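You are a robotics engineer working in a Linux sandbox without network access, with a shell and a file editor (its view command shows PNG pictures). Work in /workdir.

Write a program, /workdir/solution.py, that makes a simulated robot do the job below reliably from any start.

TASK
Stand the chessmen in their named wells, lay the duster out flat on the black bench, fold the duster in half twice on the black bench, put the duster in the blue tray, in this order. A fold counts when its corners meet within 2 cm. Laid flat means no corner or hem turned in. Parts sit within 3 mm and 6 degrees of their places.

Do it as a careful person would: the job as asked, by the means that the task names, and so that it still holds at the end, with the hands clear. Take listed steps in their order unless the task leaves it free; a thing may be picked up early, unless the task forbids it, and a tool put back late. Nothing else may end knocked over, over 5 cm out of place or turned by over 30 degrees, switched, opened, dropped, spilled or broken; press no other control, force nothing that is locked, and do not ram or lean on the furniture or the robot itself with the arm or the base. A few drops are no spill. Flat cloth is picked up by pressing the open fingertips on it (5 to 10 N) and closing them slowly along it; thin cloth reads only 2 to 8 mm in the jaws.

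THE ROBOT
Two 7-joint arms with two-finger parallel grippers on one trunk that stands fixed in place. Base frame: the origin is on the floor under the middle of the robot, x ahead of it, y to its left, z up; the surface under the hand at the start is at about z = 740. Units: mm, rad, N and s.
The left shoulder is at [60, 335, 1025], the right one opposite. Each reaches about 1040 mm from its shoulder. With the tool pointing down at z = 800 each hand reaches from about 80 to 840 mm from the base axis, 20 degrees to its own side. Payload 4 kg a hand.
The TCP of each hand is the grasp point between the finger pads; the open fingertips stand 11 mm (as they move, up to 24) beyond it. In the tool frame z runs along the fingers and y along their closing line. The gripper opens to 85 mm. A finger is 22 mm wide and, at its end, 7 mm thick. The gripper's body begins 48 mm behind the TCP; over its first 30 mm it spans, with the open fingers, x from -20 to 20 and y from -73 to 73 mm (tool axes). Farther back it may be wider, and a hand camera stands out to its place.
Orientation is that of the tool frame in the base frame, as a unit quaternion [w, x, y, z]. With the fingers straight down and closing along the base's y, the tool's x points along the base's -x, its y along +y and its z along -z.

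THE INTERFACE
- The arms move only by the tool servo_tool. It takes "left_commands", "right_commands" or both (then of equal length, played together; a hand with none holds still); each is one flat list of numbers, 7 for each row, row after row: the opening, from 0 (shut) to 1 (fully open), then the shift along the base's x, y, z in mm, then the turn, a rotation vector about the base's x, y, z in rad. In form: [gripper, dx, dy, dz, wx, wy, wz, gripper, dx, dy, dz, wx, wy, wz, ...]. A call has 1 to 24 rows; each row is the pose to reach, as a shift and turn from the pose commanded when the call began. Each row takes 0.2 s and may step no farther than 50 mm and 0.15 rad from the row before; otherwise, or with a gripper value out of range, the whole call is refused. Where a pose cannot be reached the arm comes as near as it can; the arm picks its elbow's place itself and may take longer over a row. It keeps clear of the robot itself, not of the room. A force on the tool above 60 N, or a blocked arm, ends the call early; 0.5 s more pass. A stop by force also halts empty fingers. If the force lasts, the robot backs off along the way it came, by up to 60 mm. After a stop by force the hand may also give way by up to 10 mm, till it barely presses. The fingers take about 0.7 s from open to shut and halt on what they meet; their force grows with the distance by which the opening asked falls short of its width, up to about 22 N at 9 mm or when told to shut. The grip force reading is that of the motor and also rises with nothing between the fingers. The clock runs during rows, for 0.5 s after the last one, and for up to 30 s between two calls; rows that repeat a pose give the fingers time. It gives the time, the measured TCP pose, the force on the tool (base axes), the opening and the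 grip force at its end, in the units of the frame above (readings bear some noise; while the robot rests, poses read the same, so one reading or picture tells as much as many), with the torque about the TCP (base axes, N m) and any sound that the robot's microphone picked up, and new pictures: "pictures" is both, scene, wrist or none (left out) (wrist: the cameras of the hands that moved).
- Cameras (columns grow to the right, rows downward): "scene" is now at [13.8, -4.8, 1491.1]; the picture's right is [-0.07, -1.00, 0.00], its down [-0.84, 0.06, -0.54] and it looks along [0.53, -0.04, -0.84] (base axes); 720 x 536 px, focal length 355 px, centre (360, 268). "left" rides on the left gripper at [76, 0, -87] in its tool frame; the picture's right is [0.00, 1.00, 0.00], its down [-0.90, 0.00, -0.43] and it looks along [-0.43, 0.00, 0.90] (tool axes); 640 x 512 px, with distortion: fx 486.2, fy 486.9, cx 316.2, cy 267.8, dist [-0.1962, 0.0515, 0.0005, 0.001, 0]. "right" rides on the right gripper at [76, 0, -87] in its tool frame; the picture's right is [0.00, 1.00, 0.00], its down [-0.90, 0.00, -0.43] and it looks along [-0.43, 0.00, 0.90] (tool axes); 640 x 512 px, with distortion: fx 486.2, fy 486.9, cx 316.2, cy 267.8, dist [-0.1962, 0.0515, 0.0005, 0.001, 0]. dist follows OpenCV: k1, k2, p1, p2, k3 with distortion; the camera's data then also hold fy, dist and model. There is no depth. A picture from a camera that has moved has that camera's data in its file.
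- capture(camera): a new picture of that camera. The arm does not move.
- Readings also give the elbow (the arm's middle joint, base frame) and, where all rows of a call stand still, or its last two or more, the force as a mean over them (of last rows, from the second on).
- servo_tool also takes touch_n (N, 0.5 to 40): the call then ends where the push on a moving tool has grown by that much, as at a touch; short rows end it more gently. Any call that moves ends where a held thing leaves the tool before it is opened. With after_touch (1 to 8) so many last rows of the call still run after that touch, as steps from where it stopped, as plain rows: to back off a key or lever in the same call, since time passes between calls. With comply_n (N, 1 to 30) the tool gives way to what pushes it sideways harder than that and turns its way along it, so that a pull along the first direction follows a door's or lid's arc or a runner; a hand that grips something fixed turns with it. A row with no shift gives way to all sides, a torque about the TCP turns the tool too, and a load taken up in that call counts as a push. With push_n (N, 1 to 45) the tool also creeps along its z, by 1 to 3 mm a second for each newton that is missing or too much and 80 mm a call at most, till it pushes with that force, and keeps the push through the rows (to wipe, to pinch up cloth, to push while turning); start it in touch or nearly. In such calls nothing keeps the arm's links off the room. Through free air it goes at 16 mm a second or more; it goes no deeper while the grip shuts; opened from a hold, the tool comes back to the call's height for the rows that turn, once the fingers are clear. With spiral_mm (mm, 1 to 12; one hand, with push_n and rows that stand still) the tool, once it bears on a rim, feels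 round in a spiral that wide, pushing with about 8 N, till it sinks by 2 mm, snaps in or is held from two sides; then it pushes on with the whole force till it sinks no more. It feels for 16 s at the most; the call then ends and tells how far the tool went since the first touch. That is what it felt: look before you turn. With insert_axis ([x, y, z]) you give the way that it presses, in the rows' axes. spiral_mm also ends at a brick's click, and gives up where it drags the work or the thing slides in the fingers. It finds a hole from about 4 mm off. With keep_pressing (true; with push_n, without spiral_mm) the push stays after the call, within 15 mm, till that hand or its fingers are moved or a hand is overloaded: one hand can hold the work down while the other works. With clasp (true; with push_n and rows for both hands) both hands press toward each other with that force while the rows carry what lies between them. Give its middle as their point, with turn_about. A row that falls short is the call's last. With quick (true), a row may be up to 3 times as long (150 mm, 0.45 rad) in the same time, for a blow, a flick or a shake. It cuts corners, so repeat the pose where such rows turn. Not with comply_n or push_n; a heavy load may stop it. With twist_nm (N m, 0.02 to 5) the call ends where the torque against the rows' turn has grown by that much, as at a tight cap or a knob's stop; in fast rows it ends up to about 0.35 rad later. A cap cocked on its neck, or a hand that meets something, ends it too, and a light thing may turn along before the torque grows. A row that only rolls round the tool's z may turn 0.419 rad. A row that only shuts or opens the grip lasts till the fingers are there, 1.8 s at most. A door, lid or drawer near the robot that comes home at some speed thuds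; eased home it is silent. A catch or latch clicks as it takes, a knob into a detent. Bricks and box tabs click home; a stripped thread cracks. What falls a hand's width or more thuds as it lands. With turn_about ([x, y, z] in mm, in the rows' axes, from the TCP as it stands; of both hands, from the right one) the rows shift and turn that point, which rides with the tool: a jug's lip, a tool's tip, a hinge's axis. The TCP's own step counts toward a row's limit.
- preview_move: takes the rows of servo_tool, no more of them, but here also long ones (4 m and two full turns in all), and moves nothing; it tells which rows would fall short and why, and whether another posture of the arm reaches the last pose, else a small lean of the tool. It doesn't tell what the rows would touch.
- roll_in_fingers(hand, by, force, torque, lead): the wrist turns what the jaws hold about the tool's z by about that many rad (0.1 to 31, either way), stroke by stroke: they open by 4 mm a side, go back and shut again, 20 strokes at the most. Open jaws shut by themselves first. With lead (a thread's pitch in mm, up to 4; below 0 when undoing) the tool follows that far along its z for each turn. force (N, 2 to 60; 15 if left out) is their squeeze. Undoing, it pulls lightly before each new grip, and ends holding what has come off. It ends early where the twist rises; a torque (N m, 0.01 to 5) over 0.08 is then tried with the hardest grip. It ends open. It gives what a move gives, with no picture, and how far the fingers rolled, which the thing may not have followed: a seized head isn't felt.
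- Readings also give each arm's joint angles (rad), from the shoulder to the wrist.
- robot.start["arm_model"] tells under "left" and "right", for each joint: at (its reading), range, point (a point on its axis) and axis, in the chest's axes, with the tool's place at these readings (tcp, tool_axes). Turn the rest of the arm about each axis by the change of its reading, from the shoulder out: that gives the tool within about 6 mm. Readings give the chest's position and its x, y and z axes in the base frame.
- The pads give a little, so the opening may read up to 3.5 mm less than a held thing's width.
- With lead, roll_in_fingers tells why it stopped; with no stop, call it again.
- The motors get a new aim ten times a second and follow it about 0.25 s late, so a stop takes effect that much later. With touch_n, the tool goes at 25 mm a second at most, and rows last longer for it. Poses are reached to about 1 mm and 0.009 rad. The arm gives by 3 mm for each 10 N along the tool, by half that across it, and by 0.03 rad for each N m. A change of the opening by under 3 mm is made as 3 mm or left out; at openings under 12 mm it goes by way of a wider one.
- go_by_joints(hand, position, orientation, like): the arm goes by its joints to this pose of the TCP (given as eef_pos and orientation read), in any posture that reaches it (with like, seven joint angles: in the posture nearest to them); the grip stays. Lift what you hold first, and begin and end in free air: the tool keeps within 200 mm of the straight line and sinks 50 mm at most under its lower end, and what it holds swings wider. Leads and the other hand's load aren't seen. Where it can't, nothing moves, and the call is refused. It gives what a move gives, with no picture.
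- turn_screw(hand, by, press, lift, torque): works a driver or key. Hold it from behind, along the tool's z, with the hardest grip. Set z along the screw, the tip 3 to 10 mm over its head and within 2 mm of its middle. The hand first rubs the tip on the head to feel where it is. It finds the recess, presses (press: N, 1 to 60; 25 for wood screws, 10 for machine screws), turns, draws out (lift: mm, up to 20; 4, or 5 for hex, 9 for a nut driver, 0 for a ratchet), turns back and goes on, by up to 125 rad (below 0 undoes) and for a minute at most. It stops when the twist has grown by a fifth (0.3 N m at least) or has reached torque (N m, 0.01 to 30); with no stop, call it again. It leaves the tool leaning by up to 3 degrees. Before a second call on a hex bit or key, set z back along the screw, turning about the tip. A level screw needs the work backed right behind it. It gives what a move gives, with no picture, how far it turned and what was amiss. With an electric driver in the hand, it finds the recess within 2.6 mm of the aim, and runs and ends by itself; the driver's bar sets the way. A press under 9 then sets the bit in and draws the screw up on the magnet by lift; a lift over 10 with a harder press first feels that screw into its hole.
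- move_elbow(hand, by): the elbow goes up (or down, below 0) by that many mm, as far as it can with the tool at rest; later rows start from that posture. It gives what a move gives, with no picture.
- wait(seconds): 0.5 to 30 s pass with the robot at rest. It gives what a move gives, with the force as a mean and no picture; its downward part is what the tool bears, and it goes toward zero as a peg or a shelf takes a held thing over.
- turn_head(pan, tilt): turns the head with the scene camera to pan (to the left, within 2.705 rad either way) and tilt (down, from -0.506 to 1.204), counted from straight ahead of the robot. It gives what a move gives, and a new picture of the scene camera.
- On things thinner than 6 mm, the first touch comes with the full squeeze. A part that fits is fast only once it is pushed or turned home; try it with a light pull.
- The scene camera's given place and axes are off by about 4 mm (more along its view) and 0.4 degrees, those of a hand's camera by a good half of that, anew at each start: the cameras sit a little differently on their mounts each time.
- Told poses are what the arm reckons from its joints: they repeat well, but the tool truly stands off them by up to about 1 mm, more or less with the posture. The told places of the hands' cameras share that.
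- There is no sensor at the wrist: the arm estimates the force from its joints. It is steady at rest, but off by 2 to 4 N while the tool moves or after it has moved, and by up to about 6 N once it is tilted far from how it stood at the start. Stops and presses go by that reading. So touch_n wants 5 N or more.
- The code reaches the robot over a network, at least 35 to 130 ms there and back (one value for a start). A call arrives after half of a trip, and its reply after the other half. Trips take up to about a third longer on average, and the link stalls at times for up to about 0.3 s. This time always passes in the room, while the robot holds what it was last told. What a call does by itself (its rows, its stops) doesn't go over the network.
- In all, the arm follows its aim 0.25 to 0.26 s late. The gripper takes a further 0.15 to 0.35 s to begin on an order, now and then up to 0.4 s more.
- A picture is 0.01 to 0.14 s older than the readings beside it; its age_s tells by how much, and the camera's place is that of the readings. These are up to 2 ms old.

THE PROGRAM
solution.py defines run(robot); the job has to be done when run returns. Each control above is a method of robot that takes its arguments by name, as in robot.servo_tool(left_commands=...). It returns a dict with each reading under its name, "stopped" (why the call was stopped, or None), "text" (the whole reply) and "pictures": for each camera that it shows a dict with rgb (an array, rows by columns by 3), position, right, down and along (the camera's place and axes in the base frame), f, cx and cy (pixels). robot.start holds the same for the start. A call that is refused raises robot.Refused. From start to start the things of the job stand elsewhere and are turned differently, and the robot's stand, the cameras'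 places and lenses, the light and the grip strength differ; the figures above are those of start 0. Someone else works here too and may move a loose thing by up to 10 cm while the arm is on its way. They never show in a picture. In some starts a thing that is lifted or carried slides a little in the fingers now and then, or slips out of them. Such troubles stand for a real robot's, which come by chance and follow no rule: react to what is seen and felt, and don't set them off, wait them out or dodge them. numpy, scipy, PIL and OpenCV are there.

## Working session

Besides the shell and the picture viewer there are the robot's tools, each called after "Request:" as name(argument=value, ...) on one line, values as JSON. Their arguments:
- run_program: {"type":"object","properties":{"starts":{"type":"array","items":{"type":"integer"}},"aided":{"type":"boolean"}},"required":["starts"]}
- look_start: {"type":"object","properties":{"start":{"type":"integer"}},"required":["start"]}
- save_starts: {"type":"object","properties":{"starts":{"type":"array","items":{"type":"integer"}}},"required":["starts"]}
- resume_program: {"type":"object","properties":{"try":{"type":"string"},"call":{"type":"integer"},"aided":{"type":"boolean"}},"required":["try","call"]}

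Start 0 reads:
t: 0.0
left_eef_pos: [408.2, 211.4, 1092.3]
left_orientation: [0.0, 0.0, 1.0, 0.0]
left_contact_force: [0.0, 0.0, 0.0]
left_wrist_torque: [0.0, 0.0, 0.0]
left_opening: 85.2
left_grip_force: 0.1
left_joint angles: [0.023, 0.152, -0.358, 1.555, 0.054, 1.445, 2.758]
left_elbow: [122.0, 334.0, 1441.2]
right_eef_pos: [447.4, -106.0, 1073.2]
right_orientation: [0.0, 0.001, 1.0, 0.0]
right_contact_force: [0.0, 0.0, 0.0]
right_wrist_torque: [0.0, 0.0, 0.0]
right_opening: 85.2
right_grip_force: 0.1
right_joint angles: [0.209, 0.368, -0.469, 1.358, 0.164, 1.454, 2.471]
right_elbow: [206.9, -305.0, 1418.1]
chest position: [0.0, 0.1, 1024.7]
chest axes: [[1.0, -0.0002, 0.0], [0.0002, 1.0, 0.0], [0.0, 0.0, 1.0]]
head pan, tilt: [-0.07, 1.005]
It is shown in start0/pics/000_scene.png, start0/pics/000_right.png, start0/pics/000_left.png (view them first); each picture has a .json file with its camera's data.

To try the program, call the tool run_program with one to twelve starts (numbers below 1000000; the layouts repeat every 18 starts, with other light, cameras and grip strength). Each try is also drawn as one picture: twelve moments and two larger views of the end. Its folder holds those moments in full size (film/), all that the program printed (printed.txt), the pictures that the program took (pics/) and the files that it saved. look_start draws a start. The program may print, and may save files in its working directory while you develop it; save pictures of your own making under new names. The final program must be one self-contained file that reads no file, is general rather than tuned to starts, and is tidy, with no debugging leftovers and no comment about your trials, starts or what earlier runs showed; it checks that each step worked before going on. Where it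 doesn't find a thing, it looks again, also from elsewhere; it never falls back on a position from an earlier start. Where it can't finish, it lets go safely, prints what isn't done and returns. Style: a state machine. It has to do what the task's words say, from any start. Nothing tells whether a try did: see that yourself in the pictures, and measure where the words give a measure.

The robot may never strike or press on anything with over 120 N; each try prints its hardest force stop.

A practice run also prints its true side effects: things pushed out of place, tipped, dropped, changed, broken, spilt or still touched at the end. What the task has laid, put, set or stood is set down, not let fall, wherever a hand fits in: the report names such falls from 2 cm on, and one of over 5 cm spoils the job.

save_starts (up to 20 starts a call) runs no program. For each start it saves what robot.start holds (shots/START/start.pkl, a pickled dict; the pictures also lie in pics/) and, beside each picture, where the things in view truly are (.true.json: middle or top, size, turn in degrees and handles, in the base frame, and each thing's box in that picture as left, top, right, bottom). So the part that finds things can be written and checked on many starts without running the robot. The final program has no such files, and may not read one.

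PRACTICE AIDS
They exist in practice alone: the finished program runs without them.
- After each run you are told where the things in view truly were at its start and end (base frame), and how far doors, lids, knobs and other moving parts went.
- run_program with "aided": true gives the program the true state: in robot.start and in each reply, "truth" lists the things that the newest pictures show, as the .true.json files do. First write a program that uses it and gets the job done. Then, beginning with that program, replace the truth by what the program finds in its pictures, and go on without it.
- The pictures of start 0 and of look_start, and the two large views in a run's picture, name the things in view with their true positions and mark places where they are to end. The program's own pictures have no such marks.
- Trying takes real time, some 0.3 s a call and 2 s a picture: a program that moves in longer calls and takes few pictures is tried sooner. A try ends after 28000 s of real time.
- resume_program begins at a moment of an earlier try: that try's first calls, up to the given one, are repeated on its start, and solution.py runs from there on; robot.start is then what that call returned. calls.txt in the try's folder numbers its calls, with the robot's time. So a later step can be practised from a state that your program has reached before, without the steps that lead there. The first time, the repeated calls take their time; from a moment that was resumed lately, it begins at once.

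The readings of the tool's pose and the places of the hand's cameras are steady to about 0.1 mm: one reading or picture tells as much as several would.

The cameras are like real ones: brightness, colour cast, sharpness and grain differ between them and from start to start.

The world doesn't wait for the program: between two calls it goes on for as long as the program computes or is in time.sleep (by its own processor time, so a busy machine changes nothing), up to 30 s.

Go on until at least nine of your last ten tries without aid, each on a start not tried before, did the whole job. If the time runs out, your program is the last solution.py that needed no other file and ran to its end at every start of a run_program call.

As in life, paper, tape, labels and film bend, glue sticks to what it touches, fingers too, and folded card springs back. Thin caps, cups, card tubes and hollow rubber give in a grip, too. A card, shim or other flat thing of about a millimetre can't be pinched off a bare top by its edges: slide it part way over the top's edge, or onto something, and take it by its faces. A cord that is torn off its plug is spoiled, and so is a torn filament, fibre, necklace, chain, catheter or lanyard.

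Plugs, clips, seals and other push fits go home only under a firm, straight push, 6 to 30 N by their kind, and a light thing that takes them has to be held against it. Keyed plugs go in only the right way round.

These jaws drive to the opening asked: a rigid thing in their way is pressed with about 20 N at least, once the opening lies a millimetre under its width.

```bash
cd /workdir; ls -laR . | head -50; for f in start0/pics/*.json; do echo $f; cat $f; echo; done; nproc; free -g; python3 -V; pip list 2>/dev/null
```

```text
.:
total 16
drwxr-xr-x  4 agent agent 4096 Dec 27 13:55 .
drwxr-xr-x 22 root  root  4096 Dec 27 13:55 ..
drwxr-xr-x  2 agent agent 4096 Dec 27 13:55 pics
drwxr-xr-x  3 agent agent 4096 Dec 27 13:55 start0

./pics:
total 8
drwxr-xr-x 2 agent agent 4096 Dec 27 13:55 .
drwxr-xr-x 4 agent agent 4096 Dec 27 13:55 ..

./start0:
total 12
drwxr-xr-x 3 agent agent 4096 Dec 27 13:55 .
drwxr-xr-x 4 agent agent 4096 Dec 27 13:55 ..
drwxr-xr-x 2 agent agent 4096 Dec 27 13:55 pics

./start0/pics:
total 1380
drwxr-xr-x 2 agent agent   4096 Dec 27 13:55 .
drwxr-xr-x 3 agent agent   4096 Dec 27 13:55 ..
-rw-r--r-- 1 agent agent    264 Jan  1  1970 000_left.json
-rw-r--r-- 1 agent agent 386839 Jan  1  1970 000_left.png
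-rw-r--r-- 1 agent agent    270 Jan  1  1970 000_right.json
-rw-r--r-- 1 agent agent 424263 Jan  1  1970 000_right.png
-rw-r--r-- 1 agent agent    194 Jan  1  1970 000_scene.json
-rw-r--r-- 1 agent agent 573949 Jan  1  1970 000_scene.png
start0/pics/000_left.json
{"position": [332.0, 211.4, 1179.8], "right": [0.0005, 1.0, 0.0014], "down": [0.9029, -0.001, 0.43], "along": [0.43, 0.001, -0.9029], "f": 486.2, "cx": 316.2, "cy": 267.8, "fy": 486.9, "dist": [-0.1962, 0.0515, 0.0005, 0.001, 0], "model": "radial", "age_s": 0.044}
start0/pics/000_right.json
{"position": [372.6, -106.2, 1159.7], "right": [0.0011, 1.0, 0.0016], "down": [0.9025, -0.0016, 0.4307], "along": [0.4307, 0.001, -0.9025], "f": 486.2, "cx": 316.2, "cy": 267.8, "fy": 486.9, "dist": [-0.1962, 0.0515, 0.0005, 0.001, 0], "model": "radial", "age_s": 0.017}
start0/pics/000_scene.json
{"position": [13.8, -4.8, 1491.1], "right": [-0.0691, -0.9976, 0.0], "down": [-0.8425, 0.0583, -0.5356], "along": [0.5343, -0.037, -0.8445], "f": 355.4, "cx": 360.0, "cy": 268.0, "age_s": 0.021}
2
               total        used        free      shared  buff/cache   available
Mem:               3           0           3           0           0           3
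Swap:              0           0           0
Python 3.13.15
```

View /workdir/start0/pics/000_scene.png

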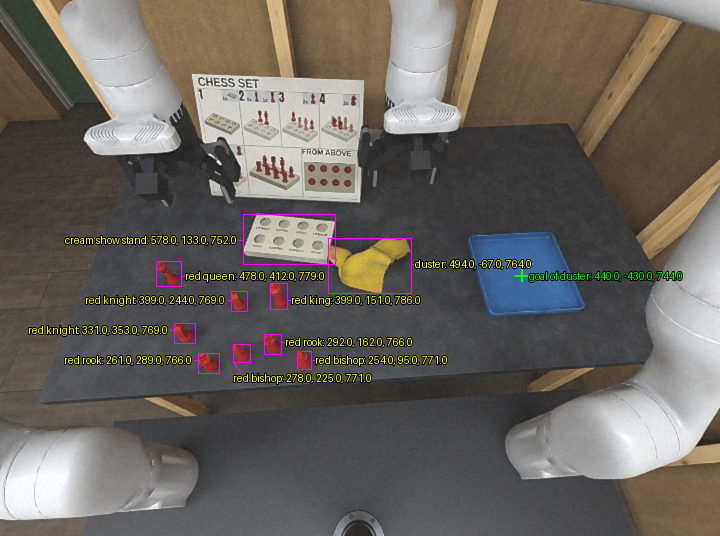

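View /workdir/start0/pics/000_right.png

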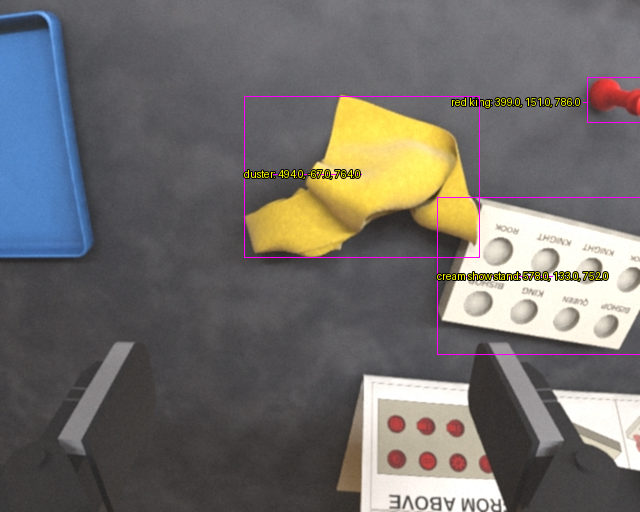

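View /workdir/start0/pics/000_left.png

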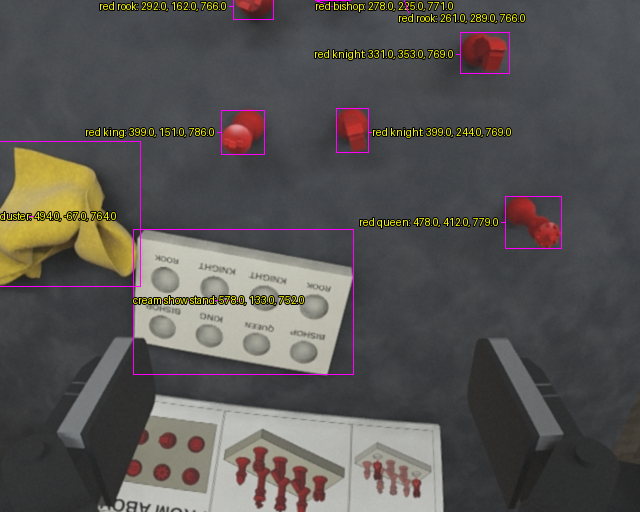

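Request:
save_starts(starts=[0,1,2,3,4,5,6,7,8,9,10,11,12,13,14,15,16,17])

```text
shots/0: start.pkl, pics/000_scene.true.json, pics/000_right.true.json, pics/000_left.true.json
shots/1: start.pkl, pics/000_scene.true.json, pics/000_right.true.json, pics/000_left.true.json
shots/2: start.pkl, pics/000_scene.true.json, pics/000_right.true.json, pics/000_left.true.json
shots/3: start.pkl, pics/000_scene.true.json, pics/000_right.true.json, pics/000_left.true.json
shots/4: start.pkl, pics/000_scene.true.json, pics/000_right.true.json, pics/000_left.true.json
shots/5: start.pkl, pics/000_scene.true.json, pics/000_right.true.json, pics/000_left.true.json
shots/6: start.pkl, pics/000_scene.true.json, pics/000_right.true.json, pics/000_left.true.json
shots/7: start.pkl, pics/000_scene.true.json, pics/000_right.true.json, pics/000_left.true.json
shots/8: start.pkl, pics/000_scene.true.json, pics/000_right.true.json, pics/000_left.true.json
shots/9: start.pkl, pics/000_scene.true.json, pics/000_right.true.json, pics/000_left.true.json
shots/10: start.pkl, pics/000_scene.true.json, pics/000_right.true.json, pics/000_left.true.json
shots/11: start.pkl, pics/000_scene.true.json, pics/000_right.true.json, pics/000_left.true.json
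shots/12: start.pkl, pics/000_scene.true.json, pics/000_right.true.json, pics/000_left.true.json
shots/13: start.pkl, pics/000_scene.true.json, pics/000_right.true.json, pics/000_left.true.json
shots/14: start.pkl, pics/000_scene.true.json, pics/000_right.true.json, pics/000_left.true.json
shots/15: start.pkl, pics/000_scene.true.json, pics/000_right.true.json, pics/000_left.true.json
shots/16: start.pkl, pics/000_scene.true.json, pics/000_right.true.json, pics/000_left.true.json
shots/17: start.pkl, pics/000_scene.true.json, pics/000_right.true.json, pics/000_left.true.json
```

```bash
cd /workdir; ls shots/0/pics; cat shots/0/pics/000_scene.true.json; echo; python3 -c "
import pickle
d=pickle.load(open('shots/0/start.pkl','rb'))
for k,v in d.items():
    if k=='pictures':
        for c,p in v.items(): print(c,{a:(b if a!='rgb' else b.shape) for a,b in p.items()})
    else: print(k,':',v)
import cv2,scipy,numpy;print(cv2.__version__,scipy.__version__,numpy.__version__)
"
python3 -c "import matplotlib" ; python3 -c "import sklearn"; python3 -c "import torch"; python3 -c "import mujoco"; which gcc g++ cc
python3 - <<E
import cv2,numpy as np
for k in range(3):
    ims=[cv2.imread(f'/workdir/shots/{s}/pics/000_scene.png') for s in range(6*k,6*k+6)]
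    for i,im in enumerate(ims): cv2.putText(im,str(6*k+i),(10,30),0,1,(0,255,0),2)
    cv2.imwrite(f'/workdir/pics/m{k}.png',np.vstack([np.hstack(ims[:3]),np.hstack(ims[3:])]))
E
```

```text
000_left.json
000_left.png
000_left.true.json
000_right.json
000_right.png
000_right.true.json
000_scene.json
000_scene.png
000_scene.true.json
{"time_s": 0.0, "things": [{"name": "cream show stand", "centre": [578.0, 133.0, 752.0], "size": [210.0, 120.0, 24.0], "yaw": -101.0, "tilt": 0, "foot_top_z": [740.0, 764.0], "box": [243, 214, 335, 264]}, {"name": "red bishop", "centre": [254.0, 95.0, 771.0], "size": [28.0, 28.0, 63.0], "yaw": 151.0, "tilt": 0, "foot_top_z": [740.0, 803.0], "box": [297, 351, 311, 369]}, {"name": "red queen", "centre": [478.0, 412.0, 779.0], "size": [28.0, 28.0, 78.0], "yaw": -168.0, "tilt": 0, "foot_top_z": [740.0, 817.0], "box": [156, 261, 181, 286]}, {"name": "red king", "centre": [399.0, 151.0, 786.0], "size": [28.0, 28.0, 92.0], "yaw": -99.0, "tilt": 0, "foot_top_z": [740.0, 832.0], "box": [270, 283, 287, 309]}, {"name": "red bishop", "centre": [278.0, 225.0, 771.0], "size": [28.0, 28.0, 63.0], "yaw": 125.0, "tilt": 0, "foot_top_z": [740.0, 803.0], "box": [233, 344, 250, 362]}, {"name": "red rook", "centre": [261.0, 289.0, 766.0], "size": [28.0, 28.0, 52.0], "yaw": 33.0, "tilt": 0, "foot_top_z": [740.0, 792.0], "box": [198, 353, 219, 373]}, {"name": "red knight", "centre": [399.0, 244.0, 769.0], "size": [30.0, 28.0, 58.0], "yaw": 15.0, "tilt": 0, "foot_top_z": [740.0, 798.0], "box": [231, 291, 247, 311]}, {"name": "red knight", "centre": [331.0, 353.0, 769.0], "size": [30.0, 28.0, 58.0], "yaw": 3.0, "tilt": 0, "foot_top_z": [740.0, 798.0], "box": [174, 323, 195, 343]}, {"name": "red rook", "centre": [292.0, 162.0, 766.0], "size": [28.0, 28.0, 52.0], "yaw":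 -24.0, "tilt": 0, "foot_top_z": [740.0, 792.0], "box": [264, 334, 281, 354]}, {"name": "duster", "centre": [494.0, -67.0, 764.0], "corners": [[547.0, -158.0, 760.0], [530.0, 35.0, 768.0], [440.0, 9.0, 767.0], [514.0, -168.0, 755.0]], "top_z": 815.0, "own_corners": [[536.0, -87.0, 740.0], [518.0, -163.0, 741.0], [410.0, -84.0, 743.0], [529.0, 5.0, 741.0]], "lies_open": 0.2, "box": [328, 238, 411, 293]}, {"name": "black bench", "top": [610.0, -70.0, 740.0], "size": [1380.0, 780.0], "yaw": -90.0}, {"name": "tray", "top": [440.0, -430.0, 744.0], "size": [214.0, 214.0], "yaw": -90.0}]}
stopped : None
text : t: 0.0
left_eef_pos: [408.2, 211.4, 1092.3]
left_orientation: [0.0, 0.0, 1.0, 0.0]
left_contact_force: [0.0, 0.0, 0.0]
left_wrist_torque: [0.0, 0.0, 0.0]
left_opening: 85.2
left_grip_force: 0.1
left_joint angles: [0.023, 0.152, -0.358, 1.555, 0.054, 1.445, 2.758]
left_elbow: [122.0, 334.0, 1441.2]
right_eef_pos: [447.4, -106.0, 1073.2]
right_orientation: [0.0, 0.001, 1.0, 0.0]
right_contact_force: [0.0, 0.0, 0.0]
right_wrist_torque: [0.0, 0.0, 0.0]
right_opening: 85.2
right_grip_force: 0.1
right_joint angles: [0.209, 0.368, -0.469, 1.358, 0.164, 1.454, 2.471]
right_elbow: [206.9, -305.0, 1418.1]
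chest position: [0.0, 0.1, 1024.7]
chest axes: [[1.0, -0.0002, 0.0], [0.0002, 1.0, 0.0], [0.0, 0.0, 1.0]]
head pan, tilt: [-0.07, 1.005]
t : 0.0
left_eef_pos : [408.2, 211.4, 1092.3]
left_orientation : [0.0, 0.0, 1.0, 0.0]
left_contact_force : [0.0, 0.0, 0.0]
left_wrist_torque : [0.0, 0.0, 0.0]
left_opening : 85.2
left_grip_force : 0.1
left_joint angles : [0.023, 0.152, -0.358, 1.555, 0.054, 1.445, 2.758]
left_elbow : [122.0, 334.0, 1441.2]
right_eef_pos : [447.4, -106.0, 1073.2]
right_orientation : [0.0, 0.001, 1.0, 0.0]
right_contact_force : [0.0, 0.0, 0.0]
right_wrist_torque : [0.0, 0.0, 0.0]
right_opening : 85.2
right_grip_force : 0.1
right_joint angles : [0.209, 0.368, -0.469, 1.358, 0.164, 1.454, 2.471]
right_elbow : [206.9, -305.0, 1418.1]
chest position : [0.0, 0.1, 1024.7]
chest axes : [[1.0, -0.0002, 0.0], [0.0002, 1.0, 0.0], [0.0, 0.0, 1.0]]
head pan, tilt : [-0.07, 1.005]
scene {'position': array([  13.8,   -4.8, 1491.1]), 'right': array([-0.0691, -0.9976,  0.    ]), 'down': array([-0.8425,  0.0583, -0.5356]), 'along': array([ 0.5343, -0.037 , -0.8445]), 'f': 355.4, 'cx': 360.0, 'cy': 268.0, 'age_s': 0.021, 'rgb': (536, 720, 3)}
right {'position': array([ 372.6, -106.2, 1159.7]), 'right': array([0.0011, 1.    , 0.0016]), 'down': array([ 0.9025, -0.0016,  0.4307]), 'along': array([ 0.4307,  0.001 , -0.9025]), 'f': 486.2, 'cx': 316.2, 'cy': 267.8, 'fy': 486.9, 'dist': array([-0.1962,  0.0515,  0.0005,  0.001 ,  0.    ]), 'model': 'radial', 'age_s': 0.017, 'rgb': (512, 640, 3)}
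left {'position': array([ 332. ,  211.4, 1179.8]), 'right': array([5.0e-04, 1.0e+00, 1.4e-03]), 'down': array([ 0.9029, -0.001 ,  0.43  ]), 'along': array([ 0.43  ,  0.001 , -0.9029]), 'f': 486.2, 'cx': 316.2, 'cy': 267.8, 'fy': 486.9, 'dist': array([-0.1962,  0.0515,  0.0005,  0.001 ,  0.    ]), 'model': 'radial', 'age_s': 0.044, 'rgb': (512, 640, 3)}
arm_model : {'left': {'at': [0.02217, 0.15184, -0.35832, 1.55491, 0.05323, 1.44496, 2.75849], 'range': [[-3.05433, 3.05433], [-2.19911, 2.19911], [-3.05433, 3.05433], [0.03491, 2.53073], [-3.05433, 3.05433], [-2.04204, 2.04204], [-3.05433, 3.05433]], 'point': [[60.0, 330.0, -128.4], [60.1, 335.4, 0.0], [92.1, 341.0, 208.0], [121.5, 334.4, 416.3], [310.9, 251.1, 390.4], [408.3, 211.7, 377.0], [408.2, 211.5, 209.6]], 'axis': [[0.0, 0.0, -1.0], [0.0222, 0.9998, 0.0], [0.1511, -0.0033, 0.9885], [0.3673, 0.9286, -0.053], [0.92, -0.3711, -0.1259], [0.3741, 0.9274, -0.0002], [-0.0004, -0.0001, -1.0]], 'slides': [False, False, False, False, False, False, False], 'tcp': [408.1, 211.5, 67.5], 'tool_axes': [[-1.0, 0.0003, 0.0004], [0.0003, 1.0, -0.0001], [-0.0004, -0.0001, -1.0]]}, 'right': {'at': [0.20892, 0.36844, -0.46914, 1.35822, 0.16458, 1.45316, 2.47069], 'range': [[-3.05433, 3.05433], [-2.19911, 2.19911], [-3.05433, 3.05433], [0.03491, 2.53073], [-3.05433, 3.05433], [-2.04204, 2.04204], [-3.05433, 3.05433]], 'point': [[60.0, -330.0, -128.4], [61.1, -335.3, 0.0], [136.5, -325.8, 196.3], [206.8, -305.1, 393.6], [365.3, -171.5, 370.2], [447.6, -106.1, 357.8], [447.5, -105.9, 190.3]], 'axis': [[0.0, 0.0, 1.0], [-0.2073, 0.9783, 0.0], [-0.3523, -0.0747, -0.9329], [-0.5975, 0.7851, 0.1628], [-0.7784, -0.6167, 0.1171], [-0.621, 0.7838, 0.0001], [-0.0001, -0.0002, 1.0]], 'slides': [False, False, False, False, False, False, False], 'tcp':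 [447.6, -105.9, 48.3], 'tool_axes': [[-1.0, 0.001, -0.0001], [0.001, 1.0, 0.0002], [0.0001, 0.0002, -1.0]]}}
4.12.0 1.16.1 2.3.5Traceback (most recent call last):
  File "<string>", line 1, in <module>
    import matplotlib
ModuleNotFoundError: No module named 'matplotlib'
Traceback (most recent call last):
  File "<string>", line 1, in <module>
    import sklearn
ModuleNotFoundError: No module named 'sklearn'
Traceback (most recent call last):
  File "<string>", line 1, in <module>
    import torch
ModuleNotFoundError: No module named 'torch'
which: no gcc in (/usr/local/sbin:/usr/local/bin:/usr/sbin:/usr/bin:/sbin:/bin)
which: no g++ in (/usr/local/sbin:/usr/local/bin:/usr/sbin:/usr/bin:/sbin:/bin)
which: no cc in (/usr/local/sbin:/usr/local/bin:/usr/sbin:/usr/bin:/sbin:/bin)
```

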